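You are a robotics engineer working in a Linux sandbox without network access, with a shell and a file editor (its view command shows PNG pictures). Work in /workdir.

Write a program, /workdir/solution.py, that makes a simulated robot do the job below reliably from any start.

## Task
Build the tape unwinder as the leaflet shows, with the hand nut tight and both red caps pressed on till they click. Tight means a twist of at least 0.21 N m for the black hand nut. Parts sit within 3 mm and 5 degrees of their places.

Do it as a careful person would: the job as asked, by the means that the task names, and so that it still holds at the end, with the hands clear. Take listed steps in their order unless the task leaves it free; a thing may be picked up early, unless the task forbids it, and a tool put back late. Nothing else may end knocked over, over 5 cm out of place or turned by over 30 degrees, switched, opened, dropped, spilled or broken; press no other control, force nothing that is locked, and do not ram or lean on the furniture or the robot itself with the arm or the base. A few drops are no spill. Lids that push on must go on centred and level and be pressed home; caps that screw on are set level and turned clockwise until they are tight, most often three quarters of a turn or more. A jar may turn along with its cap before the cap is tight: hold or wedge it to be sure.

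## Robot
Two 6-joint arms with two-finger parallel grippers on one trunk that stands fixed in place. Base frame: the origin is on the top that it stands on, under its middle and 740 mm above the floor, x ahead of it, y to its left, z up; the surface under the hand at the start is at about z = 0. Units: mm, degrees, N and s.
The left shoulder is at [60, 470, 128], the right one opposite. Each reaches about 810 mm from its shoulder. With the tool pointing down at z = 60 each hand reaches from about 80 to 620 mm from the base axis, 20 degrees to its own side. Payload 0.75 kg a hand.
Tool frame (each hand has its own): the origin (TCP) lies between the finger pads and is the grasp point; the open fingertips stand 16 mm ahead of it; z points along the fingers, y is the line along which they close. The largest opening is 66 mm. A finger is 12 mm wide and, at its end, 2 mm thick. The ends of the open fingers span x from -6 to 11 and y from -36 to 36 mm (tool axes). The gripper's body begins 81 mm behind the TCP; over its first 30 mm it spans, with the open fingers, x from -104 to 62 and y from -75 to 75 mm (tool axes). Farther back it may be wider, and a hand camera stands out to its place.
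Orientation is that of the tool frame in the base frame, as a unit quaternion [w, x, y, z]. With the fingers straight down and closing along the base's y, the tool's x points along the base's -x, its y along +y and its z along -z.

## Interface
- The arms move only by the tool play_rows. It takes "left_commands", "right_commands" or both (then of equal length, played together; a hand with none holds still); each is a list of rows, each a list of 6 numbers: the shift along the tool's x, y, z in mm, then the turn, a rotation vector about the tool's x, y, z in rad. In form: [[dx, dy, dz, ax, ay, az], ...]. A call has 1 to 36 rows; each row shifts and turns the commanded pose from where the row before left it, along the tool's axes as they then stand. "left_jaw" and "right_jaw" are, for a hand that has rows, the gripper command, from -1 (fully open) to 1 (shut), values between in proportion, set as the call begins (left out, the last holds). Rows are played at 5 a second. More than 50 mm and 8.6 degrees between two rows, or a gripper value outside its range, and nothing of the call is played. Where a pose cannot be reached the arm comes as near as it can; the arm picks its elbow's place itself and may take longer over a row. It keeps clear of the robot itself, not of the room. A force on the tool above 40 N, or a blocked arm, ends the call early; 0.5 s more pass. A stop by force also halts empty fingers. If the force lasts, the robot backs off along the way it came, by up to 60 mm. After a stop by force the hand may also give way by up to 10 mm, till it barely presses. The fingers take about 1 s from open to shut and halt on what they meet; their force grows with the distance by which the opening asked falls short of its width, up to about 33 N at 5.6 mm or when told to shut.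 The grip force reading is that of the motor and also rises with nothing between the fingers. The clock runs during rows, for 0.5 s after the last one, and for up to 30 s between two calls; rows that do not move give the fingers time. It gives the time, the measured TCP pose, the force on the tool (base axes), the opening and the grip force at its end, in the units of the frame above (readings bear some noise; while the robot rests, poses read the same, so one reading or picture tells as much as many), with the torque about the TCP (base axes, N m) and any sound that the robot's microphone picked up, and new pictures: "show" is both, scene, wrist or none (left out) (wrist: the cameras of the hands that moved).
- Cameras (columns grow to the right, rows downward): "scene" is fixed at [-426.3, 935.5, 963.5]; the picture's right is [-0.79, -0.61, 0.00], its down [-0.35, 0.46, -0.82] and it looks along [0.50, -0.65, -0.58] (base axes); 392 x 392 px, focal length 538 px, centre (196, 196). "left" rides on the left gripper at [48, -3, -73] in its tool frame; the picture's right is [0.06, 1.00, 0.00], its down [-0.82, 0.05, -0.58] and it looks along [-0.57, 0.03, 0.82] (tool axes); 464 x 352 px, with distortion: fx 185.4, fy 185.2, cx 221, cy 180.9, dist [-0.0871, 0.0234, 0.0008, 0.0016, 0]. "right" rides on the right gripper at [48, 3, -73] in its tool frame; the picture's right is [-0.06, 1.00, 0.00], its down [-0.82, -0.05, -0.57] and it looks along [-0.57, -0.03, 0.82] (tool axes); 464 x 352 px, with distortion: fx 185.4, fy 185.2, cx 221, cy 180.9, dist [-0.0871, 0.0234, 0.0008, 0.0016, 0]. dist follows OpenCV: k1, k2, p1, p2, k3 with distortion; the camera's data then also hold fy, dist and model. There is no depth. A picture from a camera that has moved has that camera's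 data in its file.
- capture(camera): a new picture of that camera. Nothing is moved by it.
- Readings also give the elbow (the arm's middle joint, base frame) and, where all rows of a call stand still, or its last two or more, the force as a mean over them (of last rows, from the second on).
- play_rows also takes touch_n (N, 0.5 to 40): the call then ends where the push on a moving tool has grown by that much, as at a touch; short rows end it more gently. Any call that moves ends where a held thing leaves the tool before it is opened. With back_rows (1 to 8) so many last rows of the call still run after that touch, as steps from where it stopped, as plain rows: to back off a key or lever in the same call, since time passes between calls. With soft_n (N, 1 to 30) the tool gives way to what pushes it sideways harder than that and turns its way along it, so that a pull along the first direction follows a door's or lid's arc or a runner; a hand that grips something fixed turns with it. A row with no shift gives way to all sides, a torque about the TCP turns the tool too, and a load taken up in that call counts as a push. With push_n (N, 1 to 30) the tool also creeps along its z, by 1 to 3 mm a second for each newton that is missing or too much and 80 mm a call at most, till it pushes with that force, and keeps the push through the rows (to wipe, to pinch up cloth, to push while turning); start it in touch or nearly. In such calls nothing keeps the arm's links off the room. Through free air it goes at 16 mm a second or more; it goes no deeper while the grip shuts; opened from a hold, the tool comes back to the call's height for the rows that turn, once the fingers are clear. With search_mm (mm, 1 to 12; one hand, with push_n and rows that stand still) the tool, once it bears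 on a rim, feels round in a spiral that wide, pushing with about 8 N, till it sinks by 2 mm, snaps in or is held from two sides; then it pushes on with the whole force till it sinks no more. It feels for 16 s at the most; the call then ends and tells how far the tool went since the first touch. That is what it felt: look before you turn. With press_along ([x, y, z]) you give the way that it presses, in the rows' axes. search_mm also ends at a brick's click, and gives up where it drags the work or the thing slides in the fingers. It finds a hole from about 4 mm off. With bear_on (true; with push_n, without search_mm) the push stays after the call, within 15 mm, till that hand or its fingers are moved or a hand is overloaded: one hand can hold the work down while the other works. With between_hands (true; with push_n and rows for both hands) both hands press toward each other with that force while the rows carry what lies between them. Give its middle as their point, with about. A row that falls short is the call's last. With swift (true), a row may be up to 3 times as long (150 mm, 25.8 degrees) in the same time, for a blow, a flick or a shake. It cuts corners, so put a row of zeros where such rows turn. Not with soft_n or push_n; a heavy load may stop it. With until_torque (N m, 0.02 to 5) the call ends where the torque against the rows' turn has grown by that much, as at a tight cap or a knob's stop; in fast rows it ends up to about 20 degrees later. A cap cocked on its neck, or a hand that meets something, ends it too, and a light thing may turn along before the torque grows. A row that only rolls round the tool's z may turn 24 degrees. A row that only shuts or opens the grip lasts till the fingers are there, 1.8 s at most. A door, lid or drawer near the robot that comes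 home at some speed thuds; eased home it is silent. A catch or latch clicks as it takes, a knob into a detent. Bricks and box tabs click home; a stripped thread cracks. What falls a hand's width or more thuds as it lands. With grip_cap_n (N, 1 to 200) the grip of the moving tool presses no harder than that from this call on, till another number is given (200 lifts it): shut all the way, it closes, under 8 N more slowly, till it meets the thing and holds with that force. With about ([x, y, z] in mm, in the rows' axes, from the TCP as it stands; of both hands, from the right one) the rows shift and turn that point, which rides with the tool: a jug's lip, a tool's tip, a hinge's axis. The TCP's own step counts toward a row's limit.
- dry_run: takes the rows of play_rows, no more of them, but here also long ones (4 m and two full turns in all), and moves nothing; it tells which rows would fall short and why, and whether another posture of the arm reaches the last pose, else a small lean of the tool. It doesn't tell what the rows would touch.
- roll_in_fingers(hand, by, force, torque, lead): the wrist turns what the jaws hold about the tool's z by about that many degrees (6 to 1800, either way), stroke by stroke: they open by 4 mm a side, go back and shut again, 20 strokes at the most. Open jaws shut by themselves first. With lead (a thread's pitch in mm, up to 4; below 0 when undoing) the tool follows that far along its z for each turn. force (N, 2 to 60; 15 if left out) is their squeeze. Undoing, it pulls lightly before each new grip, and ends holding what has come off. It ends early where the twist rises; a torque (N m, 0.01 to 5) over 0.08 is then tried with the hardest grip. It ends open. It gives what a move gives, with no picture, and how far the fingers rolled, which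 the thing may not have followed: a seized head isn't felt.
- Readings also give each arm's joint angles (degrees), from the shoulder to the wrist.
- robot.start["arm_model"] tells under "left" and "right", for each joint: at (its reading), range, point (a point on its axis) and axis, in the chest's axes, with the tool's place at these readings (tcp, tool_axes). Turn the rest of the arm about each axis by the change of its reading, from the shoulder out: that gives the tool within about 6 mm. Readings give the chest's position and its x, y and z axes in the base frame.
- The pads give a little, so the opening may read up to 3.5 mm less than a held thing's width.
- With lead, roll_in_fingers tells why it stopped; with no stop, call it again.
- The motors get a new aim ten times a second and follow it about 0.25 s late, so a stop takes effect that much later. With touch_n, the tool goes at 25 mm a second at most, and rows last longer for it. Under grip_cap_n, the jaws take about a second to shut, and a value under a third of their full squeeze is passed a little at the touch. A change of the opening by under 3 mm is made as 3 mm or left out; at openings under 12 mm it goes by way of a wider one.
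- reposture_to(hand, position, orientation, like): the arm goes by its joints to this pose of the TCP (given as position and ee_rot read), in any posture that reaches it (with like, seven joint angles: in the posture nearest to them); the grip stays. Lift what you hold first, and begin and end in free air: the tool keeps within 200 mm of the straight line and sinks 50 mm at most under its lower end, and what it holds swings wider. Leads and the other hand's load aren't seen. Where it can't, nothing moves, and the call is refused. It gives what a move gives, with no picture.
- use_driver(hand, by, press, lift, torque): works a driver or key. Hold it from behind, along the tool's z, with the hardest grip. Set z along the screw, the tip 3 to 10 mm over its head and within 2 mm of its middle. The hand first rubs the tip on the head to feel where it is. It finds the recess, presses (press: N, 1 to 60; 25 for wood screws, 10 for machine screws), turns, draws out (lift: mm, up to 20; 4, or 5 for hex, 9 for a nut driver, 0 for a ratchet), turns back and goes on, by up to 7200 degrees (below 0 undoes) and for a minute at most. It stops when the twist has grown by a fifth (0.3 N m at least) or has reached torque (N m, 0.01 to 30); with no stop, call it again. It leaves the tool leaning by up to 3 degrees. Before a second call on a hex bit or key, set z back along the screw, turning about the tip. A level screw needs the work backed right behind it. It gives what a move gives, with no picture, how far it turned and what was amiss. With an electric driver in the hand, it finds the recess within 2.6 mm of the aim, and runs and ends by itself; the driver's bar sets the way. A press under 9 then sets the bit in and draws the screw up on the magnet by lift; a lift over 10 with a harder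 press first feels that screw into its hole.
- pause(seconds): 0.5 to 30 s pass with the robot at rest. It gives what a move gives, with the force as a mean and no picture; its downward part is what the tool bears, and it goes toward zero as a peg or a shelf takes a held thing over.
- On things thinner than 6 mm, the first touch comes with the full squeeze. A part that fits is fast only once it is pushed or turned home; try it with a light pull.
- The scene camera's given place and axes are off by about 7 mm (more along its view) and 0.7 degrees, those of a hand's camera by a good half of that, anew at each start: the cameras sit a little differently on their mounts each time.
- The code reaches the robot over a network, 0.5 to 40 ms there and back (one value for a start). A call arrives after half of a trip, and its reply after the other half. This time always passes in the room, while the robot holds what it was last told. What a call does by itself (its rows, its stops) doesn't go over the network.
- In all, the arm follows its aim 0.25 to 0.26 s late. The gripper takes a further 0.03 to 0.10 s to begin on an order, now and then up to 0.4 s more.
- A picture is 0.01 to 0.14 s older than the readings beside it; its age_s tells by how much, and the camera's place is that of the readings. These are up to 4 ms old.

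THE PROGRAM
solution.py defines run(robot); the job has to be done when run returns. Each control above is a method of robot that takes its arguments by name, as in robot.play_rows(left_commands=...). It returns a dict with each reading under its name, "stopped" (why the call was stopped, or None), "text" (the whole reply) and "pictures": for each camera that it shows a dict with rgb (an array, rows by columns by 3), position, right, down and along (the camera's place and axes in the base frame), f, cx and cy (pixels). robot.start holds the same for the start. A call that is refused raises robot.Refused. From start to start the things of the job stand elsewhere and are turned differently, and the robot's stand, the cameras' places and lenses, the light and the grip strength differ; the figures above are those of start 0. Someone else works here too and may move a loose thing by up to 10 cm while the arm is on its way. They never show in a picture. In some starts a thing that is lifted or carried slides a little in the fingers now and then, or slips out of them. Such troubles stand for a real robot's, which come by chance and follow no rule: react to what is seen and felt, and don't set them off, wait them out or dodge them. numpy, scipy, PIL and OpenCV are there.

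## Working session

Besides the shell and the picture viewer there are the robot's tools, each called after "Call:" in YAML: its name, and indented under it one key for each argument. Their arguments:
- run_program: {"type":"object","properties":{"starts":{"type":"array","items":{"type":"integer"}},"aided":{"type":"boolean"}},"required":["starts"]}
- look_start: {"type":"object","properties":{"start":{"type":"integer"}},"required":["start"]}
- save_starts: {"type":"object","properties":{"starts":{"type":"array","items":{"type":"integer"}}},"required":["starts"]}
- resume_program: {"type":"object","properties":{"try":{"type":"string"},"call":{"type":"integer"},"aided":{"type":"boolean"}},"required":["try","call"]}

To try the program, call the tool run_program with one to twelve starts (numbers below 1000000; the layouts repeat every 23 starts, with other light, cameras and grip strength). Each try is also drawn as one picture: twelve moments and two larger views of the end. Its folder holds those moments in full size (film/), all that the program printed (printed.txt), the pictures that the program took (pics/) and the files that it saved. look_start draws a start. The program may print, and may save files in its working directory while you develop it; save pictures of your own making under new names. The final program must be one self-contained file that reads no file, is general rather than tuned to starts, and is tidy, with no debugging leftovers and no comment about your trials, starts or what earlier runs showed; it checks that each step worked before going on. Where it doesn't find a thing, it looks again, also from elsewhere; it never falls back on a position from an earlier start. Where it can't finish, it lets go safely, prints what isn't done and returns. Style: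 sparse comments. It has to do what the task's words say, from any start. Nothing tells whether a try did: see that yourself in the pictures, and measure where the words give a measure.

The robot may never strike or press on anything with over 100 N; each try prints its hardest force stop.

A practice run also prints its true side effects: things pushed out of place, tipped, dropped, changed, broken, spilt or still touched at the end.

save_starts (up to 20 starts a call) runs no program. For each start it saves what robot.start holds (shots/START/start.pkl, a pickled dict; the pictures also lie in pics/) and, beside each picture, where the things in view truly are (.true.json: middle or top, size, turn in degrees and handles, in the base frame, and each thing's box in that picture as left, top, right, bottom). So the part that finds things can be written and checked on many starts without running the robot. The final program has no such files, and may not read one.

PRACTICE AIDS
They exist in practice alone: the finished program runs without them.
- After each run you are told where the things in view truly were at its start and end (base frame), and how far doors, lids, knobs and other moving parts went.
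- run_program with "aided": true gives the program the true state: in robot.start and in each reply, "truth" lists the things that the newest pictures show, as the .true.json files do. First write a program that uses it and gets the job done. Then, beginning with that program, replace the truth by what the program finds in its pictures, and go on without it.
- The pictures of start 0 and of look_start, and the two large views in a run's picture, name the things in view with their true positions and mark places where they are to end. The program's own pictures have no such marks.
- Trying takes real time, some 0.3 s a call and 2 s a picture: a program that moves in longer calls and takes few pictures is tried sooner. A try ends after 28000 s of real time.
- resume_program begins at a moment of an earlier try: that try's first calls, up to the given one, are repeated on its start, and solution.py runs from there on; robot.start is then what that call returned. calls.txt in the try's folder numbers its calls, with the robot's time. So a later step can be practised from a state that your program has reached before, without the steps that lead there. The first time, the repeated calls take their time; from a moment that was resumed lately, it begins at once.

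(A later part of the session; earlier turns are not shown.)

```bash
mkdir -p /workdir/dev; cd /workdir; cat > dev/lib0.py <<'E'
import numpy as np, cv2, time, pickle
from scipy.spatial.transform import Rotation as Rot
np.set_printoptions(precision=2, suppress=True, linewidth=200)
def qR(q): return Rot.from_quat([q[1],q[2],q[3],q[0]]).as_matrix()
def rv(R): return Rot.from_matrix(R).as_rotvec()
def ex(v): return Rot.from_rotvec(v).as_matrix()
DOWN=np.diag([-1.,1,-1])
def ori(yaw=0,pitch=0):
    return ex([0,0,np.radians(yaw)])@ex([0,-np.radians(pitch),0])@DOWN
class Arm:
    def __init__(s,robot,side):
        s.r=robot; s.side=side; s.take(robot.start); s.cp=s.p.copy(); s.cR=s.R.copy()
    def take(s,d):
        s.d=d; s.p=np.array(d[s.side+'_position']); s.R=qR(d[s.side+'_ee_rot'])
    def rows(s,p0,R0,p,R,step=40,ang=8):
        w=rv(R0.T@R); n=int(max(1,np.ceil(np.linalg.norm(p-p0)/step),np.ceil(np.degrees(np.linalg.norm(w))/ang)))
        out=[]; Rc=R0
        for i in range(n):
            out.append([*map(float,Rc.T@(p-p0)/n),*map(float,w/n)]); Rc=Rc@ex(w/n)
        return out
    def go(s,p,R=None,step=40,jaw=None,**k):
        p=np.array(p,float); R=s.cR if R is None else R
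        rows=s.rows(s.cp,s.cR,p,R,step)
        if jaw is not None: k[s.side+'_jaw']=jaw
        for i in range(0,len(rows),36):
            d=s.r.play_rows(**{s.side+'_commands':rows[i:i+36]},**k)
        s.cp,s.cR=p,R; s.take(d)
        print(s.side,'t',d['time'],'cmd',p,'err',s.p-p,np.degrees(rv(s.R@R.T)),'F',d[s.side+'_wrist_force'],'stop',d['stopped'])
        return d
E
cat > dev/e1.py <<'E'
def run(robot):
    L=Arm(robot,'left'); Rr=Arm(robot,'right')
    print([m for m in dir(robot) if not m.startswith('_')])
    Rr.go([300,-400,260],ori())
    d=L.go([300,200,260],ori(0,28),show='wrist')
    print(d['text']); print(d.keys())
    n=np.array([-0.89,0,0.45]); up=np.array([0.45,0,0.89]); c=np.array([578,83,133.])
    R=ori(0,28)
    for u in [80,0,-70]:
        for y in ([150,50,-50,-150] if u!=0 else [-150,-50,50,150]):
            cam=c+up*(u+25)+[0,y,0]+n*135
            p=cam-R@np.array([48,-3,-73])
            L.go(p,R,show='wrist')
E
cat dev/lib0.py dev/e1.py > solution.py
```

```text
(no output)
```

Call:
run_program:
  starts: [1]
  aided: true

```text
start 1: the program ran to its end; ended at 17 s after 14 calls; force stops 0; side effects: none; picture: runs/004_start1/film.png
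truly, at the start (base frame, mm): unwinder base middle [274.0, 73.0, 55.0], turned -96.0 degrees; cork brake ring middle [214.0, 519.0, 14.0], turned -151.0 degrees; blue flange middle [212.0, 312.0, 22.0], turned 71.0 degrees; film roll middle [368.0, 526.0, 23.0], turned 61.0 degrees; black flange middle [467.0, -324.0, 21.0], turned 39.0 degrees; spacer collar middle [397.0, 308.0, 14.0], turned -104.0 degrees; guide roller middle [390.0, 127.0, 16.0], turned 126.0 degrees; guide roller middle [290.0, -85.0, 24.0], turned 123.0 degrees; black hand nut middle [417.0, -26.0, 9.0], turned -8.0 degrees; post cap middle [179.0, -180.0, 8.0], turned 161.0 degrees; post cap middle [281.0, -291.0, 16.0], turned -89.0 degrees; roller kit board middle [350.0, -220.0, 4.0], turned -89.0 degrees; leaflet middle [606.0, 83.0, 133.0], turned -88.0 degrees; flange kit board middle [310.0, 422.0, 4.0], turned -89.0 degrees
truly, at the end (base frame, mm): unwinder base middle [274.0, 73.0, 55.0], turned -96.0 degrees; cork brake ring middle [214.0, 519.0, 14.0], turned -151.0 degrees; blue flange middle [212.0, 312.0, 22.0], turned 71.0 degrees; film roll middle [368.0, 526.0, 23.0], turned 61.0 degrees; black flange middle [467.0, -324.0, 21.0], turned 39.0 degrees; guide roller middle [390.0, 127.0, 16.0], turned 126.0 degrees; guide roller middle [290.0, -85.0, 24.0], turned 123.0 degrees; black hand nut middle [417.0, -26.0, 9.0], turned -8.0 degrees; post cap middle [179.0, -180.0, 8.0], turned 161.0 degrees; post cap middle [281.0, -291.0, 16.0], turned -89.0 degrees; leaflet middle [606.0, 83.0, 133.0], turned -88.0 degrees; roller kit board middle [350.0, -220.0, 4.0], turned -89.0 degrees; flange kit board middle [310.0, 422.0, 4.0], turned -89.0 degrees; anti-static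 t-shirt middle [602.0, 523.0, 44.0], its own corners (two of the hem, then the upper outer ends) [[508.0, 514.0, 4.0], [613.0, 542.0, 2.0], [521.0, 393.0, 12.0], [532.0, 582.0, 1.0]], the middle of its top edge [712.0, 490.0, 5.0], 12% lying open
.239, -0.003, 0.971, 0.002]
left_wrist_force: [4.7, -8.0, 3.5]
left_moment: [0.13, 0.23, 0.06]
left_grip_width: 65.9
left_grip_force: 0.1
left_joint angles: [61.8, -9.4, 0.0, 99.5, -24.9, 77.5, 64.9]
left_elbow: [65.0, 461.1, 434.1]
right_position: [301.2, -399.2, 260.2]
right_ee_rot: [-0.002, -0.001, 1.0, 0.004]
right_wrist_force: [6.3, 1.6, 3.0]
right_moment: [-0.03, -0.23, -0.05]
right_grip_width: 65.9
right_grip_force: 0.0
right_joint angles: [16.0, -20.0, 0.0, 104.4, 0.5, 95.8, 15.9]
right_elbow: [15.1, -483.0, 429.9]
left joints allow a turn about the tool's z of: [240.0, -110.0]
chest position: [-0.2, -0.0, 127.9]
chest axes: [[1.0, 0.0, 0.0], [0.0, 1.0, 0.0], [0.0, 0.0, 1.0]]
dict_keys(['stopped', 'text', 'time', 'left_position', 'left_ee_rot', 'left_wrist_force', 'left_moment', 'left_grip_width', 'left_grip_force', 'left_joint angles', 'left_elbow', 'right_position', 'right_ee_rot', 'right_wrist_force', 'right_moment', 'right_grip_width', 'right_grip_force', 'right_joint angles', 'right_elbow', "left joints allow a turn about the tool's z of", 'chest position', 'chest axes', 'truth', 'pictures'])
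left t 5.3 cmd [581.75 236.   245.28] err [-3.95  2.6  -2.88] [-0.31  0.46  0.28] F [-13.4, 7.7, -7.0] stop None
left t 6.6 cmd [581.75 136.   245.28] err [-1.05 21.1  -0.68] [-0.42  0.59 -0.22] F [-6.5, 4.4, -1.7] stop None
left t 7.3 cmd [581.75  36.   245.28] err [ -0.85 121.5   -0.58] [-0.47  0.46  0.  ] F [-4.4, 2.9, -1.4] stop None
left t 8.0 cmd [581.75 -64.   245.28] err [ -2.35 219.2   -2.08] [-0.36  0.59  0.03] F [-4.0, 3.2, -0.2] stop None
left t 9.3 cmd [545.75 -64.   174.08] err [ -2.35 217.9  -13.58] [0.31 1.51 0.19] F [13.8, -11.8, 1.9] stop None
left t 10.4 cmd [545.75  36.   174.08] err [ -3.75 219.7  -11.38] [0.03 1.18 0.36] F [12.8, -6.8, 0.8] stop None
left t 11.5 cmd [545.75 136.   174.08] err [ -3.25 219.2  -11.78] [-0.33  1.29  0.39] F [11.7, -3.7, 1.3] stop None
left t 12.7 cmd [545.75 236.   174.08] err [ -3.55 217.6  -10.68] [-0.67  1.29  0.31] F [11.6, -0.4, 2.0] stop None
left t 13.6 cmd [514.25 236.   111.78] err [ -2.05 218.4   -7.88] [-0.75  1.18  0.17] F [9.8, -0.7, -1.8] stop None
left t 14.7 cmd [514.25 136.   111.78] err [ -7.55 219.9   -3.88] [-0.83  0.59  0.03] F [-8.6, 3.6, -1.6] stop None
left t 15.9 cmd [514.25  36.   111.78] err [ -8.35 221.    -3.98] [-0.61  0.59  0.08] F [-8.7, 5.5, -1.9] stop None
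left t 17.0 cmd [514.25 -64.   111.78] err [ -7.85 219.9   -4.18] [-0.33  0.46 -0.08] F [-8.9, 8.1, -1.1] stop None
```

```bash
cd /workdir/runs/004_start1; ls . pics; cat calls.txt | cut -c1-250; head -5 printed.txt | cut -c1-600
```

```text
.:
calls.txt
film
film.png
pics
printed.txt
solution.py

pics:
000_left.json
000_left.png
000_right.json
000_right.png
000_scene.json
000_scene.png
002_left.json
002_left.png
003_left.json
003_left.png
005_left.json
005_left.png
006_left.json
006_left.png
007_left.json
007_left.png
008_left.json
008_left.png
009_left.json
009_left.png
011_left.json
011_left.png
012_left.json
012_left.png
013_left.json
013_left.png
014_left.json
014_left.png
015_left.json
015_left.png
017_left.json
017_left.png
1 1.8 s play_rows
2 3.2 s play_rows
3 5.3 s play_rows
4 6.6 s play_rows
5 7.3 s play_rows
6 8.0 s play_rows
7 9.3 s play_rows
8 10.4 s play_rows
9 11.5 s play_rows
10 12.7 s play_rows
11 13.6 s play_rows
12 14.7 s play_rows
13 15.9 s play_rows
14 17.0 s play_rows
['Refused', 'start']
right t 1.8 cmd [ 300. -400.  260.] err [1.6 0.8 0.5] [0.34 0.23 0.  ] F [6.6, 1.4, 2.6] stop None
left t 3.2 cmd [300. 200. 260.] err [-1.  -1.5 -3.9] [0.14 0.34 0.39] F [4.7, -8.0, 3.5] stop None
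time: 3.2
left_position: [299.0, 198.5, 256.1]
```

```bash
cd /workdir/runs/004_start1; python3 -c "
from PIL import Image
import glob
fs=['003','005','008','009','014','015','017','013']
W=Image.new('RGB',(464*4,352*2))
for i,f in enumerate(fs): W.paste(Image.open(f'pics/{f}_left.png').rotate(180),((i%4)*464,(i//4)*352))
W.save('/tmp/m.png')
"
```

```text
(no output)
```

View /tmp/m.png

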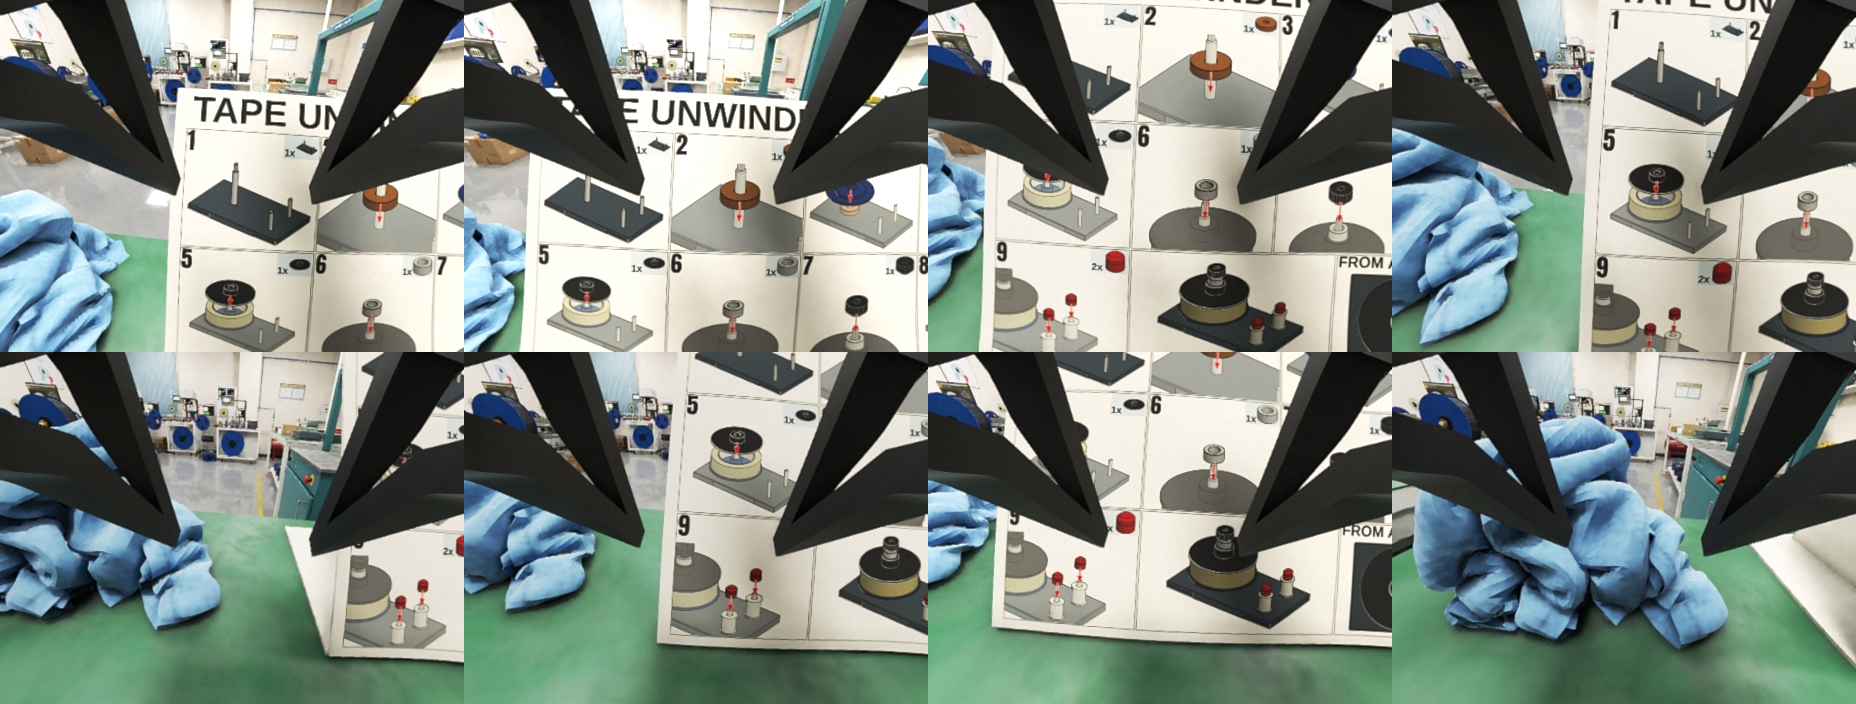

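```bash
cd /workdir; cat > dev/e2.py <<'E'
def run(robot):
    L=Arm(robot,'left'); Rr=Arm(robot,'right')
    n=np.array([-0.89,0,0.45]); up=np.array([0.45,0,0.89]); c=np.array([572,-78,133.])
    R=ori(0,28)
    for u,y in [(75,-50),(75,-150),(-10,-150),(-10,-50),(-70,0),(-70,-130)]:
        cam=c+up*(u)+[0,y,0]+n*110
        p=cam-R@np.array([48,3,-73])
        Rr.go(p,R,show='wrist')
    Rr.go([400,-200,200],ori(45,0),show='wrist')
    for p,yaw,pi in [([285,-140,140],45,0),([285,-60,140],45,0),([285,-190,70],90,30),([240,-200,90],60,30),([400,-225,60],30,0),([268,-475,60],0,0),([400,-504,70],0,0)]:
        d=Rr.go(p,ori(yaw,pi),show='wrist')
    for p,yaw,pi in [([376,412,90],0,0),([171,364,60],-30,0),([207,141,60],-45,0),([350,160,80],-45,0)]:
        L.go(np.array(p)+[0,0,100],ori(yaw,pi))
        d=L.go(p,ori(yaw,pi),show='wrist')
        L.go(np.array(p)+[0,0,100],ori(yaw,pi))
    print(d['truth'])
E
cat dev/lib0.py dev/e2.py > solution.py
```

```text
(no output)
```

Call:
run_program:
  starts: [4]
  aided: true

```text
start 4: the program ran to its end; ended at 36 s after 26 calls; force stops 0; side effects: none; picture: runs/005_start4/film.png
truly, at the start (base frame, mm): unwinder base middle [285.0, -77.0, 55.0], turned -101.0 degrees; cork brake ring middle [171.0, 364.0, 6.0], turned 23.0 degrees; blue flange middle [378.0, 141.0, 22.0], turned 174.0 degrees; film roll middle [376.0, 412.0, 20.0], turned -167.0 degrees; black flange middle [444.0, -504.0, 21.0], turned -93.0 degrees; spacer collar middle [207.0, 141.0, 11.0], turned -2.0 degrees; guide roller middle [449.0, 24.0, 16.0], turned 9.0 degrees; guide roller middle [409.0, -225.0, 16.0], turned 145.0 degrees; black hand nut middle [456.0, -58.0, 9.0], turned -17.0 degrees; post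 cap middle [466.0, -166.0, 8.0], turned -122.0 degrees; post cap middle [268.0, -475.0, 16.0], turned -94.0 degrees; roller kit board middle [342.0, -410.0, 4.0], turned -94.0 degrees; anti-static t-shirt middle [602.0, 372.0, 44.0], its own corners (two of the hem, then the upper outer ends) [[508.0, 364.0, 4.0], [613.0, 392.0, 2.0], [521.0, 243.0, 12.0], [532.0, 432.0, 1.0]], the middle of its top edge [712.0, 340.0, 5.0], 12% lying open; flange kit board middle [336.0, 242.0, 4.0], turned -86.0 degrees; leaflet middle [602.0, -78.0, 133.0], turned -89.0 degrees
truly, at the end (base frame, mm): unwinder base middle [285.0, -77.0, 55.0], turned -101.0 degrees; cork brake ring middle [171.0, 364.0, 6.0], turned 23.0 degrees; blue flange middle [378.0, 141.0, 22.0], turned 174.0 degrees; film roll middle [376.0, 412.0, 20.0], turned -167.0 degrees; black flange middle [444.0, -504.0, 21.0], turned -93.0 degrees; spacer collar middle [207.0, 141.0, 11.0], turned -2.0 degrees; guide roller middle [449.0, 24.0, 16.0], turned 9.0 degrees; guide roller middle [409.0, -225.0, 16.0], turned 145.0 degrees; black hand nut middle [456.0, -58.0, 9.0], turned -17.0 degrees; post cap middle [466.0, -166.0, 8.0], turned -122.0 degrees; post cap middle [268.0, -475.0, 16.0], turned -94.0 degrees; roller kit board middle [342.0, -410.0, 4.0], turned -94.0 degrees; flange kit board middle [336.0, 242.0, 4.0], turned -86.0 degrees; anti-static t-shirt middle [602.0, 372.0, 44.0], its own corners (two of the hem, then the upper outer ends) [[508.0, 364.0, 4.0], [613.0, 392.0, 2.0], [521.0, 243.0, 12.0], [532.0, 432.0, 1.0]], the middle of its top edge [712.0, 340.0, 5.0], 12% lying open; leaflet middle [602.0, -78.0, 133.0], turned -89.0 degrees
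, -4.1] stop None
left t 34.9 cmd [350. 160.  80.] err [ 2.1 -0.4  3.6] [ 0.14 -0.55 -0.03] F [0.6, -0.9, 3.7] stop None
left t 36.0 cmd [350. 160. 180.] err [  1.    1.5 -13.8] [1.65 0.68 0.08] F [0.3, 0.0, -5.5] stop None
[{'name': 'unwinder base', 'centre': [285.0, -77.0, 55.0], 'size': [220.0, 120.0, 110.0], 'yaw': -101.0, 'tilt': 0, 'foot_top_z': [0.0, 110.0]}, {'name': 'cork brake ring', 'centre': [171.0, 364.0, 6.0], 'size': [46.0, 46.0, 12.0], 'yaw': 23.0, 'tilt': 0, 'foot_top_z': [0.0, 12.0]}, {'name': 'blue flange', 'centre': [378.0, 141.0, 22.0], 'size': [116.0, 116.0, 27.0], 'yaw': 174.0, 'tilt': 0, 'foot_top_z': [8.0, 35.0]}, {'name': 'film roll', 'centre': [376.0, 412.0, 20.0], 'size': [110.0, 110.0, 30.0], 'yaw': -167.0, 'tilt': 6, 'foot_top_z': [-1.0, 42.0]}, {'name': 'black flange', 'centre': [444.0, -504.0, 21.0], 'size': [116.0, 116.0, 25.0], 'yaw': -93.0, 'tilt': 0, 'foot_top_z': [8.0, 33.0]}, {'name': 'spacer collar', 'centre': [207.0, 141.0, 11.0], 'size': [24.0, 24.0, 12.0], 'yaw': -2.0, 'tilt': 31, 'foot_top_z': [-1.0, 23.0]}, {'name': 'guide roller', 'centre': [449.0, 24.0, 16.0], 'size': [26.0, 26.0, 32.0], 'yaw': 9.0, 'tilt': 0, 'foot_top_z': [0.0, 32.0]}, {'name': 'guide roller', 'centre': [409.0, -225.0, 16.0], 'size': [26.0, 26.0, 32.0], 'yaw': 145.0, 'tilt': 0, 'foot_top_z': [0.0, 32.0]}, {'name': 'black hand nut', 'centre': [456.0, -58.0, 9.0], 'size': [29.0, 29.0, 18.0], 'yaw': -17.0, 'tilt': 0, 'foot_top_z': [0.0, 18.0]}, {'name': 'post cap', 'centre': [466.0, -166.0, 8.0], 'size': [18.0, 18.0, 16.0], 'yaw': -122.0, 'tilt': 0, 'foot_top_z': [0.0, 16.0]}, {'name': 'post cap', 'centre': [268.0, -475.0, 16.0], 'size': [18.0, 18.0, 16.0], 'yaw': -94.0, 'tilt': 0, 'foot_top_z': [8.0, 24.0]}, {'name': 'flange kit board', 'centre': [336.0, 242.0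, 4.0], 'size': [280.0, 260.0, 8.0], 'yaw': -86.0, 'tilt': 0, 'foot_top_z': [0.0, 8.0]}, {'name': 'roller kit board', 'centre': [342.0, -410.0, 4.0], 'size': [280.0, 260.0, 8.0], 'yaw': -94.0, 'tilt': 0, 'foot_top_z': [0.0, 8.0]}, {'name': 'anti-static t-shirt', 'centre': [602.0, 372.0, 44.0], 'corners': [[686.0, 271.0, 2.0], [665.0, 448.0, 61.0], [511.0, 443.0, 3.0], [538.0, 225.0, 7.0]], 'top_z': 144.0, 'own_corners': [[508.0, 364.0, 4.0], [613.0, 392.0, 2.0], [521.0, 243.0, 12.0], [532.0, 432.0, 1.0]], 'lies_open': 0.12, 'neck': [712.0, 340.0, 5.0]}, {'name': 'leaflet', 'centre': [602.0, -78.0, 133.0], 'size': [420.0, 193.0, 265.0], 'yaw': -89.0, 'tilt': 0, 'foot_top_z': [0.0, 265.0]}]
```

```bash
cd /workdir; cat > dev/mont.py <<'E'
import sys,glob
from PIL import Image, ImageDraw
def mont(fs,cols=3,scale=1,out='/tmp/m.png',rot=True,crop=None):
    ims=[]
    for f in fs:
        im=Image.open(f).convert('RGB')
        if rot and 'scene' not in f: im=im.rotate(180)
        if crop: im=im.crop(crop)
        if scale!=1: im=im.resize((int(im.width*scale),int(im.height*scale)),Image.LANCZOS)
        ImageDraw.Draw(im).text((2,2),f.split('/')[-1][:-4],fill=(255,255,0))
        ims.append(im)
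    w=max(i.width for i in ims);h=max(i.height for i in ims)
    W=Image.new('RGB',(w*cols,h*((len(ims)+cols-1)//cols)))
    for i,im in enumerate(ims): W.paste(im,((i%cols)*w,(i//cols)*h))
    W.save(out)
if __name__=='__main__':
    mont(sys.argv[3:],int(sys.argv[1]),float(sys.argv[2]))
E
ls runs/005_start4/pics/*.png | xargs -n1 basename | tr '\n' ' '; cat runs/005_start4/printed.txt | head -26 | cut -c1-150
python3 dev/mont.py 3 1.3 $(ls runs/005_start4/pics/*right.png | sed -n 2,7p)
```

```text
000_left.png 000_right.png 000_scene.png 001_right.png 002_right.png 003_right.png 004_right.png 006_right.png 007_right.png 008_right.png 009_right.png 011_right.png 012_right.png 013_right.png 014_right.png 016_right.png 017_right.png 019_left.png 023_left.png 027_left.png 031_left.png right t 2.4 cmd [ 584.5  -131.    207.33] err [-0.1  -1.4  -2.23] [-0.06  0.71 -0.25] F [-4.7, -3.1, -1.1] stop None
right t 3.7 cmd [ 584.5  -231.    207.33] err [  2.9   -1.3  -11.73] [-0.64  1.51 -0.75] F [14.3, 8.5, 3.6] stop None
right t 4.9 cmd [ 546.25 -231.    131.68] err [  0.25   0.3  -10.98] [-0.39  1.4  -0.33] F [11.9, 6.6, -0.8] stop None
right t 6.0 cmd [ 546.25 -131.    131.68] err [-2.55  0.2  -1.18] [0.19 0.34 0.17] F [-9.0, -8.2, -1.9] stop None
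right t 7.0 cmd [519.25 -81.    78.28] err [-3.05  0.3  -0.78] [-0.14  0.46  0.08] F [-9.0, -8.7, 0.8] stop None
right t 8.3 cmd [ 519.25 -211.     78.28] err [ 0.45 -1.3  -9.68] [-0.58  0.93 -0.5 ] F [9.8, 7.1, -2.9] stop None
right t 10.3 cmd [ 400. -200.  200.] err [ 0.8 -0.9 -9.5] [-0.76  0.93 -0.33] F [0.0, 1.6, -4.2] stop None
right t 11.6 cmd [ 285. -140.  140.] err [ 1.6  1.2 -6.7] [-0.94  0.48  0.03] F [5.9, 9.1, 0.0] stop None
right t 12.5 cmd [285. -60. 140.] err [-0.9 -2.7 -1.5] [-0.32 -0.13  0.03] F [-4.0, -8.9, -2.0] stop None
right t 14.4 cmd [ 285. -190.   70.] err [ 2.3  0.4 -2.2] [-0.67  0.11  0.2 ] F [6.8, 4.7, -1.1] stop None
right t 15.8 cmd [ 240. -200.   90.] err [ 2.4  0.2 -0.9] [-0.05  0.17 -0.36] F [4.9, 5.7, -1.0] stop None
right t 17.5 cmd [ 400. -225.   60.] err [-1.5 -0.1  1.1] [0.33 0.09 0.13] F [-6.2, -4.1, -0.2] stop None
right t 19.6 cmd [ 268. -475.   60.] err [2.7 4.  0.3] [0.57 0.   0.  ] F [6.3, -0.9, -2.1] stop None
right t 20.9 cmd [ 400. -504.   70.] err [-1.7  3.9 -1.3] [0.57 0.   0.11] F [-6.7, 0.8, -1.6] stop None
left t 22.1 cmd [376. 412. 190.] err [ 2.3  1.  -0.9] [0.23 0.69 0.11] F [10.0, -2.2, 1.5] stop None
left t 23.2 cmd [376. 412.  90.] err [ 2.5 -0.1  4.7] [ 0.   -0.46  0.34] F [1.4, 0.4, 3.3] stop None
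left t 24.3 cmd [376. 412. 190.] err [-0.4  1.1 -8.7] [0.34 1.15 0.34] F [0.6, 0.3, -5.0] stop None
left t 26.0 cmd [171. 364. 160.] err [ 2.5 -0.2  1.1] [-0.13 -0.92  0.09] F [3.9, -2.3, 2.3] stop None
left t 27.1 cmd [171. 364.  60.] err [ 2.3 -0.2  2.7] [-0.24 -0.89 -0.02] F [-0.3, -1.2, 3.7] stop None
left t 28.3 cmd [171. 364. 160.] err [ 0.1  2.3 -5.4] [ 0.44 -0.12  0.2 ] F [0.7, 1.4, -5.5] stop None
left t 30.2 cmd [207. 141. 160.] err [ 2.1  4.1 -3.6] [ 0.85 -0.35  0.44] F [-3.2, 7.7, -3.0] stop None
left t 31.4 cmd [207. 141.  60.] err [ 3.  -0.2  1.5] [ 0.1  -0.66 -0.13] F [0.9, -1.3, 3.1] stop None
left t 32.5 cmd [207. 141. 160.] err [  2.1   2.5 -12.4] [ 1.6  -0.04  0.18] F [0.2, 0.3, -4.7] stop None
left t 33.8 cmd [350. 160. 180.] err [-0.2  2.8 -3.3] [ 0.68 -0.16  0.23] F [-8.1, 8.0, -4.1] stop None
left t 34.9 cmd [350. 160.  80.] err [ 2.1 -0.4  3.6] [ 0.14 -0.55 -0.03] F [0.6, -0.9, 3.7] stop None
left t 36.0 cmd [350. 160. 180.] err [  1.    1.5 -13.8] [1.65 0.68 0.08] F [0.3, 0.0, -5.5] stop None
```

View /tmp/m.png

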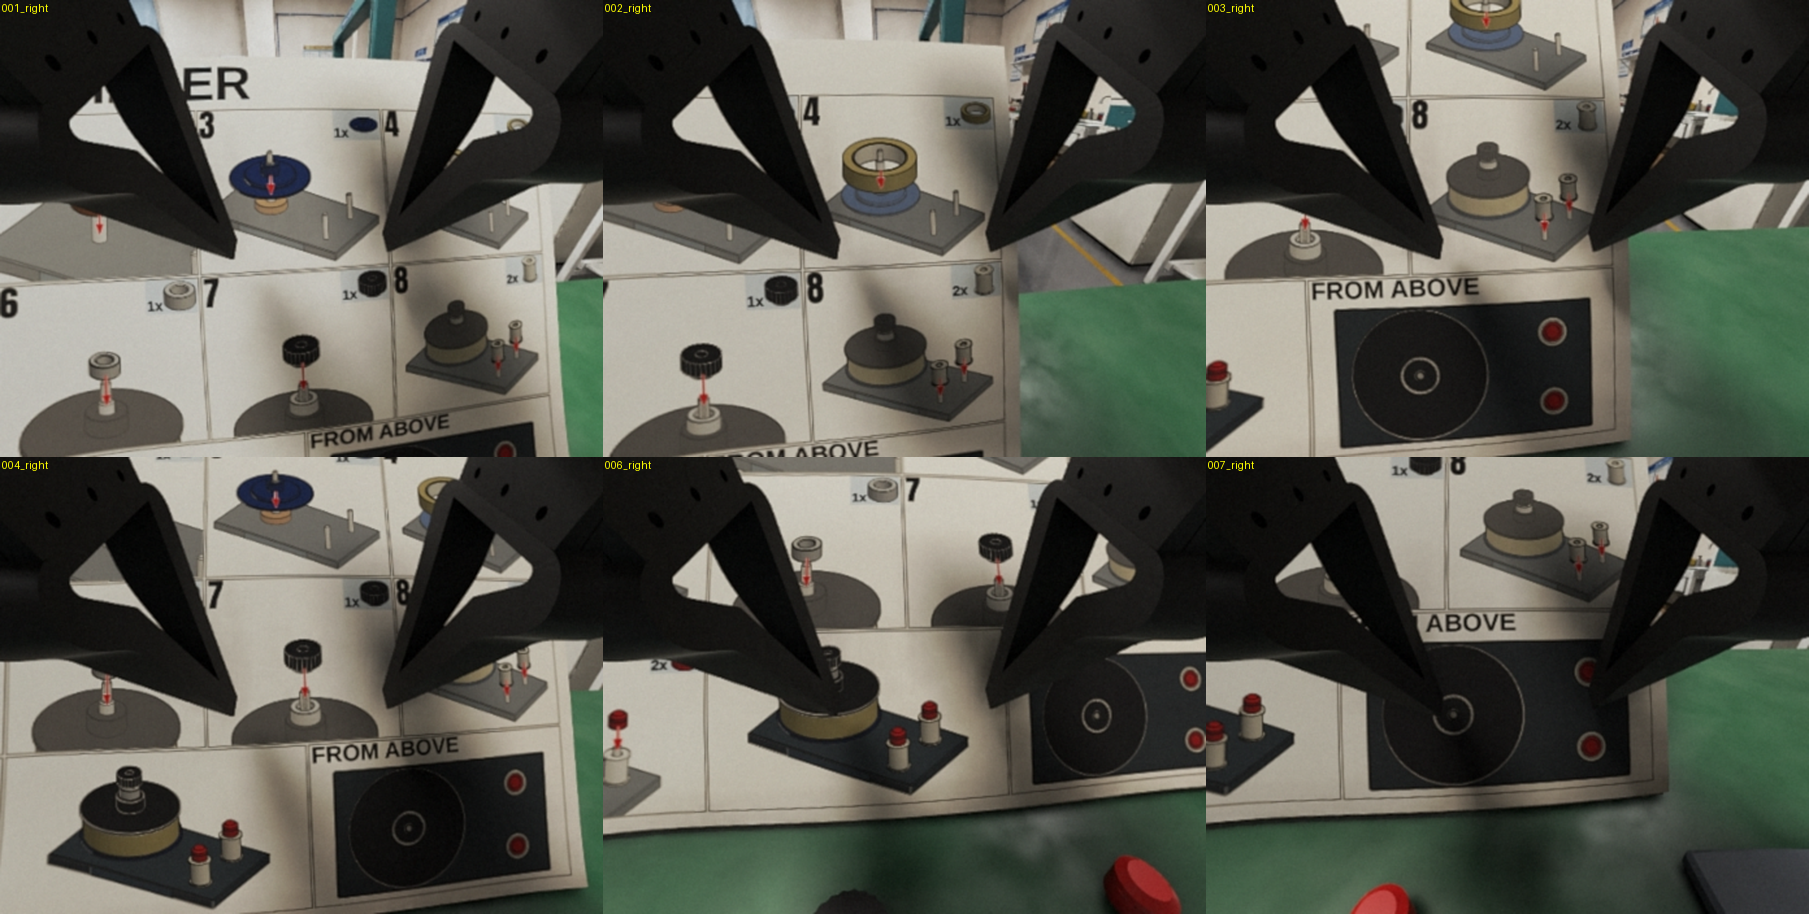

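```bash
cd /workdir; python3 dev/mont.py 4 1 $(ls runs/005_start4/pics/*right.png | sed -n 8,15p) $(ls runs/005_start4/pics/*left.png | sed -n 2,5p)
```

```text
(no output)
```

View /tmp/m.png

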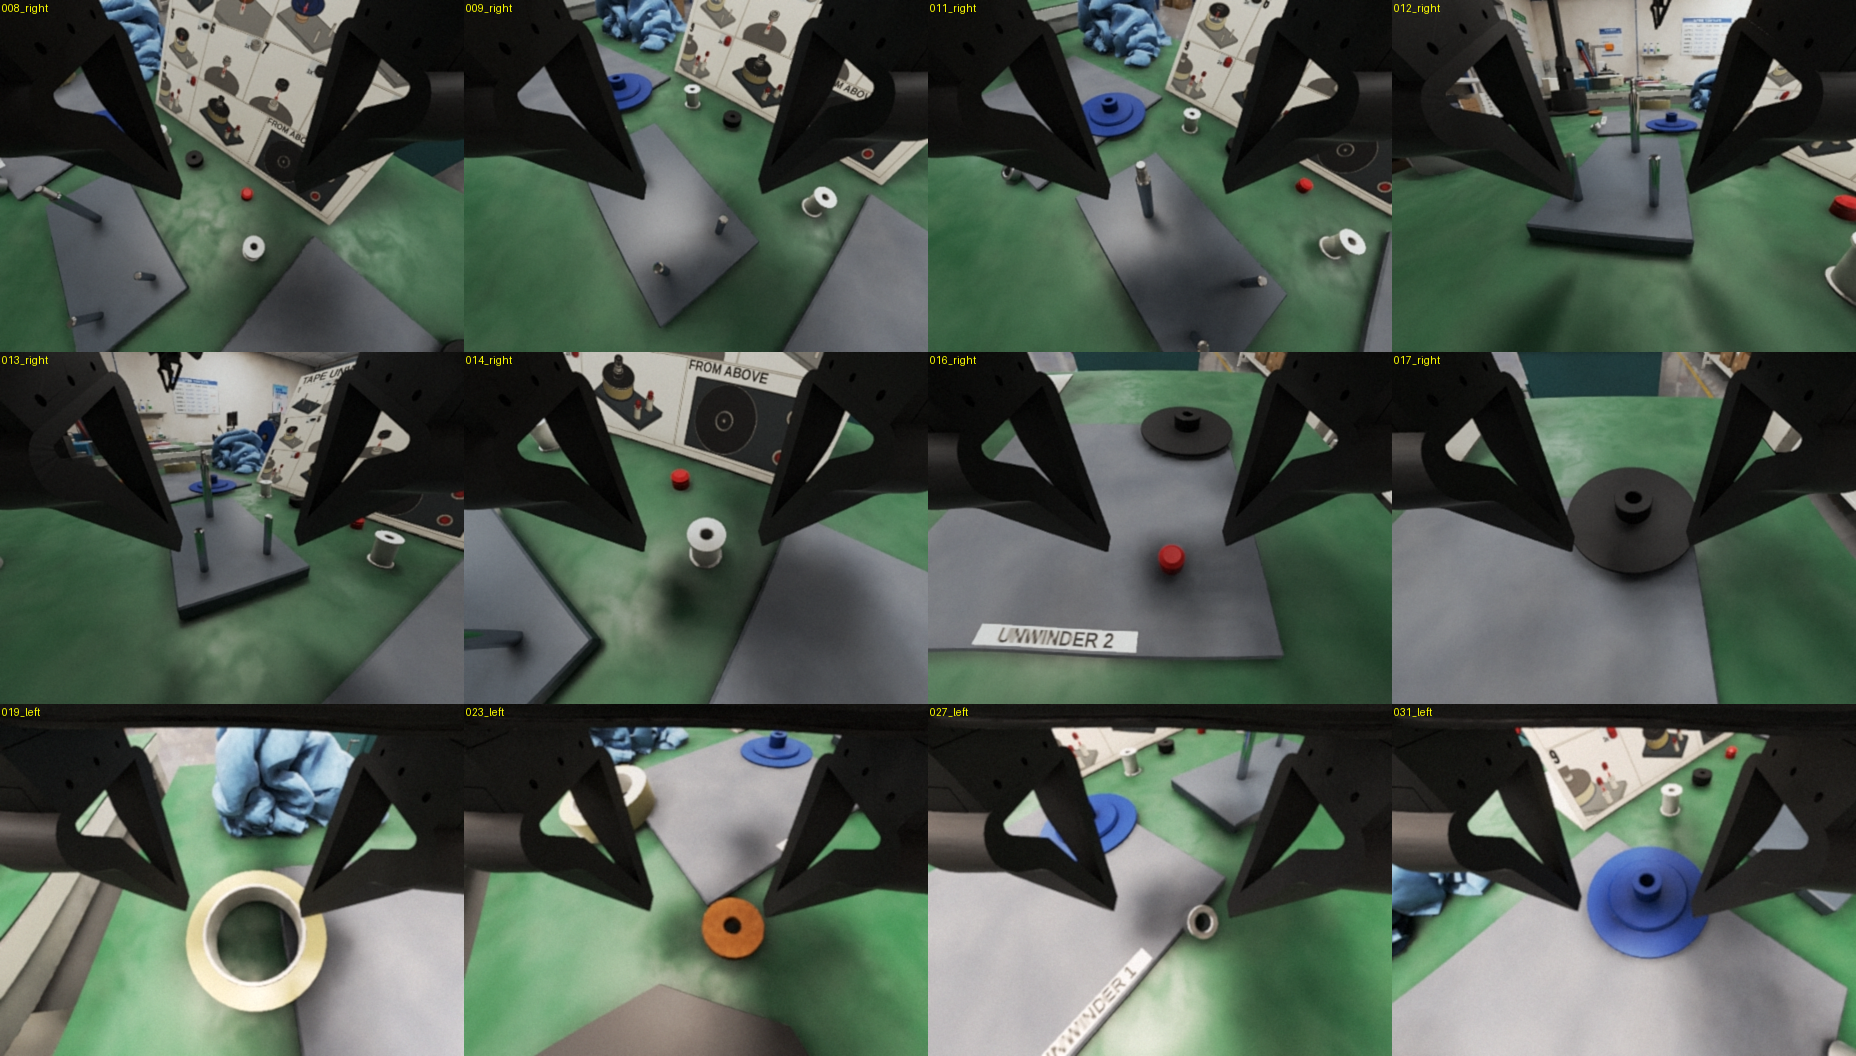

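```bash
cd /workdir; cat > /tmp/t.py <<'E'
import sys; sys.path.insert(0,'dev')
from lib0 import *
for i in range(25):
    s=pickle.load(open(f'shots/{i}/start.pkl','rb'))
    o=''
    for h in ['left','right']:
        R=qR(s[h+'_ee_rot']); p=np.array(s[h+'_position']); c=s['pictures'][h]
        o+=f"{np.round(R.T@(c['position']-p),1)} {R.T@c['along']} {R.T@c['right']} | "
    c=s['pictures']['left']
    print(i,o,c['f'],c['cx'],c['cy'],c['dist'][0],c['rgb'].shape[:2])
E
python3 /tmp/t.py; python3 dev/mont.py 6 0.65 $(for i in $(seq 0 11); do echo shots/$i/pics/000_left.png shots/$i/pics/000_right.png; done)
```

```text
0 [ 47.4  -2.8 -72.8] [-0.58  0.03  0.82] [0.06 1.   0.  ] | [ 47.4   2.6 -72.8] [-0.57 -0.03  0.82] [-0.06  1.   -0.  ] |  185.4 221.0 180.9 -0.0871 (352, 464)
1 [ 47.1  -2.5 -73.4] [-0.57  0.04  0.82] [ 0.06  1.   -0.  ] | [ 47.2   2.8 -72.7] [-0.57 -0.04  0.82] [-0.06  1.    0.  ] |  185.4 221.0 180.9 -0.0871 (352, 464)
2 [ 47.4  -1.8 -73. ] [-0.57  0.03  0.82] [0.06 1.   0.  ] | [ 47.5   2.7 -73. ] [-0.57 -0.03  0.82] [-0.06  1.   -0.  ] |  185.4 221.0 180.9 -0.0871 (352, 464)
3 [ 47.1  -3.8 -73.4] [-0.57  0.03  0.82] [0.06 1.   0.  ] | [ 48.    2.4 -73. ] [-0.57 -0.03  0.82] [-0.06  1.   -0.  ] |  185.4 221.0 180.9 -0.0871 (352, 464)
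4 [ 45.8  -1.9 -70.3] [-0.57  0.03  0.82] [0.06 1.   0.  ] | [ 47.1   2.9 -73. ] [-0.57 -0.03  0.82] [-0.06  1.    0.  ] |  185.4 221.0 180.9 -0.0871 (352, 464)
5 [ 48.6  -2.6 -73.2] [-0.57  0.04  0.82] [ 0.06  1.   -0.  ] | [ 47.4   3.5 -73. ] [-0.57 -0.03  0.82] [-0.06  1.   -0.  ] |  185.4 221.0 180.9 -0.0871 (352, 464)
6 [ 48.1  -3.7 -73.2] [-0.57  0.03  0.82] [0.06 1.   0.  ] | [ 48.1   3.1 -72.9] [-0.57 -0.04  0.82] [-0.06  1.    0.  ] |  185.4 221.0 180.9 -0.0871 (352, 464)
7 [ 47.2  -3.1 -73.2] [-0.57  0.04  0.82] [ 0.06  1.   -0.  ] | [ 47.7   2.5 -73.1] [-0.58 -0.03  0.82] [-0.06  1.   -0.  ] |  185.4 221.0 180.9 -0.0871 (352, 464)
8 [ 47.9  -1.9 -73.2] [-0.57  0.04  0.82] [ 0.06  1.   -0.  ] | [ 47.2   3.3 -73. ] [-0.58 -0.03  0.82] [-0.06  1.   -0.  ] |  185.4 221.0 180.9 -0.0871 (352, 464)
9 [ 47.9  -3.8 -73. ] [-0.57  0.03  0.82] [0.06 1.   0.  ] | [ 48.2   3.3 -72.9] [-0.57 -0.04  0.82] [-0.06  1.    0.  ] |  185.4 221.0 180.9 -0.0871 (352, 464)
10 [ 47.4  -2.3 -73.1] [-0.57  0.03  0.82] [0.06 1.   0.  ] | [ 47.2   3.  -73.3] [-0.57 -0.04  0.82] [-0.06  1.    0.  ] |  185.4 221.0 180.9 -0.0871 (352, 464)
11 [ 47.8  -2.4 -73.2] [-0.57  0.03  0.82] [0.06 1.   0.  ] | [ 47.6   3.1 -72.8] [-0.57 -0.03  0.82] [-0.06  1.   -0.  ] |  185.4 221.0 180.9 -0.0871 (352, 464)
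12 [ 48.2  -3.  -73.2] [-0.57  0.04  0.82] [ 0.06  1.   -0.  ] | [ 47.5   2.9 -73. ] [-0.57 -0.04  0.82] [-0.06  1.    0.  ] |  185.4 221.0 180.9 -0.0871 (352, 464)
13 [ 47.2  -2.4 -72.9] [-0.57  0.04  0.82] [ 0.06  1.   -0.  ] | [ 47.5   2.9 -73.2] [-0.57 -0.03  0.82] [-0.06  1.   -0.  ] |  185.4 221.0 180.9 -0.0871 (352, 464)
14 [ 48.6  -2.5 -73.4] [-0.57  0.03  0.82] [0.06 1.   0.  ] | [ 47.8   3.5 -73.2] [-0.57 -0.04  0.82] [-0.06  1.    0.  ] |  185.4 221.0 180.9 -0.0871 (352, 464)
15 [ 48.3  -3.3 -73.3] [-0.57  0.04  0.82] [ 0.06  1.   -0.  ] | [ 47.8   3.  -72.9] [-0.57 -0.03  0.82] [-0.06  1.    0.  ] |  185.4 221.0 180.9 -0.0871 (352, 464)
16 [ 48.   -3.6 -73. ] [-0.57  0.04  0.82] [ 0.06  1.   -0.  ] | [ 47.9   2.7 -72.7] [-0.57 -0.03  0.82] [-0.06  1.   -0.  ] |  185.4 221.0 180.9 -0.0871 (352, 464)
17 [ 47.5  -2.4 -73. ] [-0.58  0.04  0.82] [ 0.06  1.   -0.  ] | [ 47.3   2.7 -72.8] [-0.58 -0.03  0.82] [-0.06  1.   -0.  ] |  185.4 221.0 180.9 -0.0871 (352, 464)
18 [ 47.5  -2.3 -73.2] [-0.57  0.04  0.82] [ 0.06  1.   -0.  ] | [ 47.2   2.9 -73. ] [-0.57 -0.04  0.82] [-0.06  1.    0.  ] |  185.4 221.0 180.9 -0.0871 (352, 464)
19 [ 47.   -3.6 -73.2] [-0.57  0.03  0.82] [0.06 1.   0.  ] | [ 47.7   2.8 -72.8] [-0.57 -0.03  0.82] [-0.06  1.   -0.  ] |  185.4 221.0 180.9 -0.0871 (352, 464)
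20 [ 47.9  -3.4 -73.2] [-0.57  0.03  0.82] [0.06 1.   0.  ] | [ 47.9   2.6 -72.8] [-0.57 -0.03  0.82] [-0.06  1.   -0.  ] |  185.4 221.0 180.9 -0.0871 (352, 464)
21 [ 47.7  -2.  -73.4] [-0.57  0.04  0.82] [ 0.06  1.   -0.  ] | [ 47.5   2.7 -72.9] [-0.57 -0.03  0.82] [-0.06  1.   -0.  ] |  185.4 221.0 180.9 -0.0871 (352, 464)
22 [ 48.3  -3.3 -73.3] [-0.57  0.04  0.82] [ 0.06  1.   -0.  ] | [ 48.8   2.9 -72.3] [-0.57 -0.03  0.82] [-0.06  1.   -0.  ] |  185.4 221.0 180.9 -0.0871 (352, 464)
23 [ 47.9  -3.3 -73.2] [-0.58  0.03  0.82] [0.06 1.   0.  ] | [ 48.    2.8 -72.8] [-0.58 -0.03  0.82] [-0.06  1.   -0.  ] |  185.4 221.0 180.9 -0.0871 (352, 464)
24 [ 48.7  -2.6 -73.4] [-0.57  0.04  0.82] [ 0.06  1.   -0.  ] | [ 47.8   3.1 -73. ] [-0.57 -0.03  0.82] [-0.06  1.   -0.  ] |  185.4 221.0 180.9 -0.0871 (352, 464)
```

View /tmp/m.png

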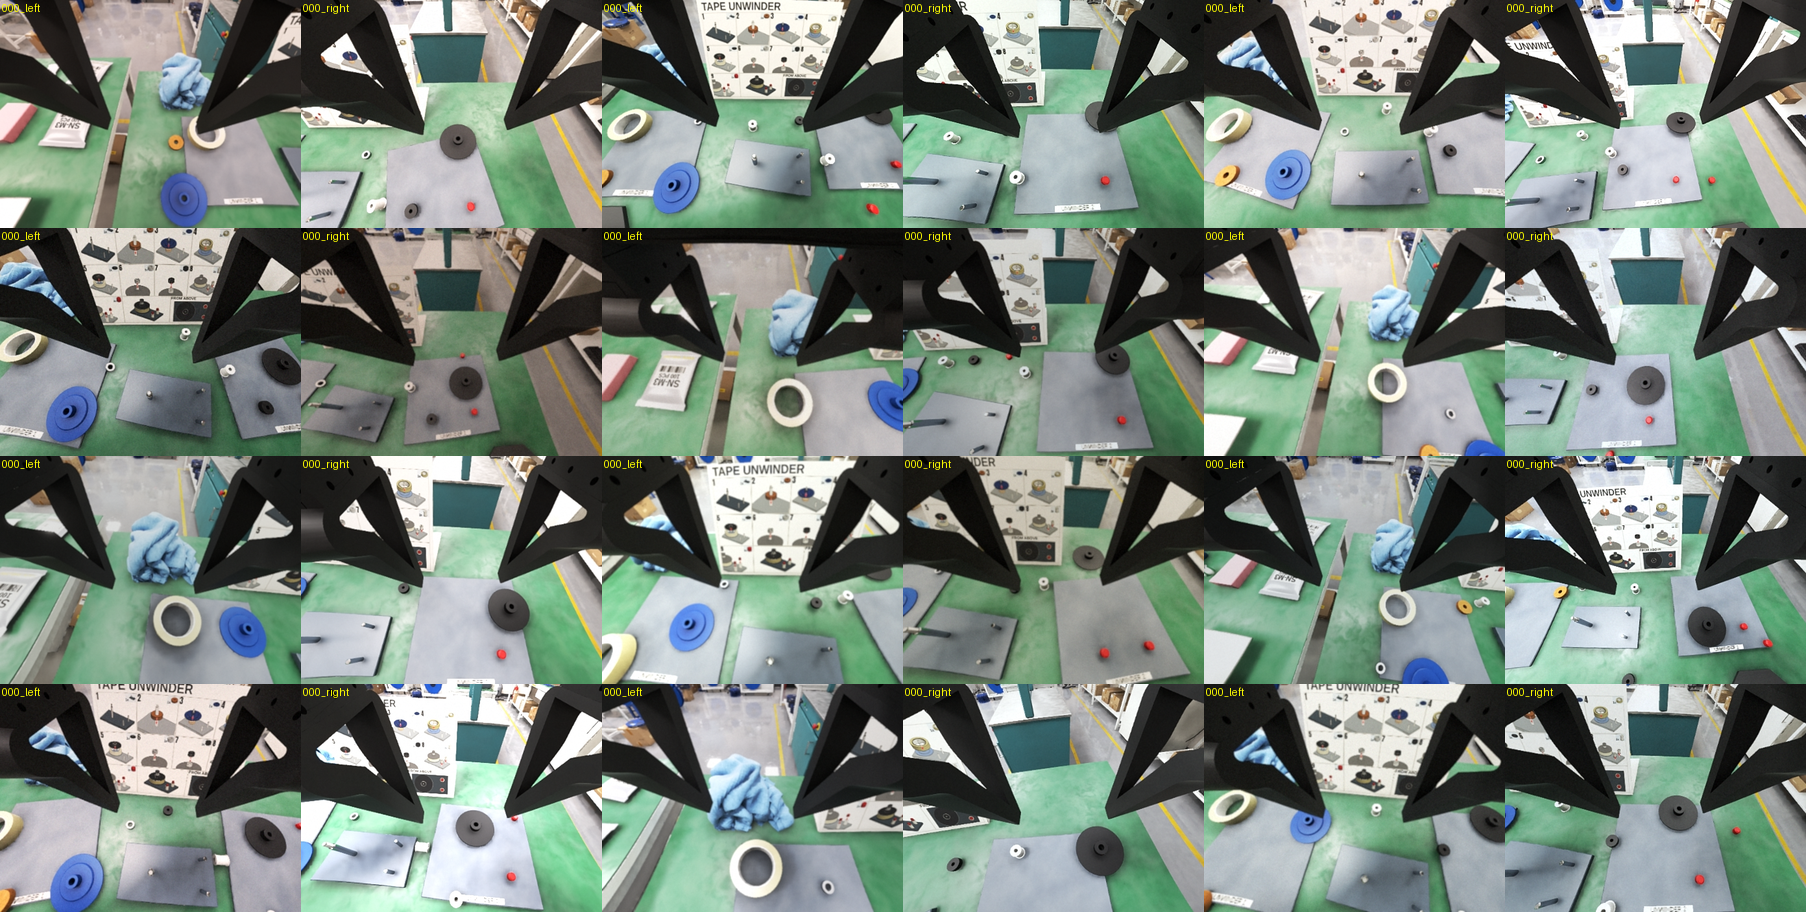

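```bash
cd /workdir; cat > dev/log0.py <<'E'
class Logged:
    def __init__(s,r):
        s.r=r; s.start=r.start; s.Refused=r.Refused; s.f=open('log.pkl','wb'); s.put('start',{},r.start)
    def put(s,n,k,d):
        pickle.dump((n,k,d),s.f); s.f.flush()
    def __getattr__(s,n):
        f=getattr(s.r,n)
        def g(**k):
            d=f(**k); s.put(n,k,d); return d
        return g
E
cat > dev/e3.py <<'E'
def run(robot):
    robot=Logged(robot)
    L=Arm(robot,'left'); Rr=Arm(robot,'right')
    base=[t for t in robot.start['truth'] if t['name']=='unwinder base'][0]
    b=np.array(base['centre']); rng=np.random.default_rng(1)
    for A,O,sg in [(Rr,L,-1),(L,Rr,1)]:
        O.go([300,-sg*450,260],ori())
        sh=np.array([60,sg*470.,128])
        n=0
        while n<30:
            p=np.array([rng.uniform(150,400),b[1]+sg*rng.uniform(0,330),rng.uniform(150,250)])
            yaw=np.degrees(np.arctan2(b[1]-p[1],b[0]+150-p[0]))+rng.uniform(-35,35)
            R=ori(yaw,rng.uniform(-12,25))@ex([np.radians(rng.uniform(-12,12)),0,0])
            w=p-R[:,2]*205
            if np.linalg.norm(w-sh)>570: continue
            A.go(p,R,show='wrist'); n+=1
        p=np.array([280,b[1]+sg*170,170]); R=ori(-sg*45,10)
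        for dp,dr in [([40,0,0],[0,0,0]),([0,40,0],[0,0,0]),([0,0,40],[0,0,0]),([0,0,0],[.2,0,0]),([0,0,0],[0,.2,0]),([0,0,0],[0,0,.2])]:
            for s in (1,-1):
                A.go(p+s*np.array(dp),R@ex(s*np.array(dr))); A.go(p,R,show='wrist')
        for j in (-0.5,0,0.5,1,-1):
            d=robot.play_rows(**{A.side+'_commands':[[0]*6]*6,A.side+'_jaw':j},show='wrist')
E
cat dev/lib0.py dev/log0.py dev/e3.py > solution.py
```

```text
(no output)
```

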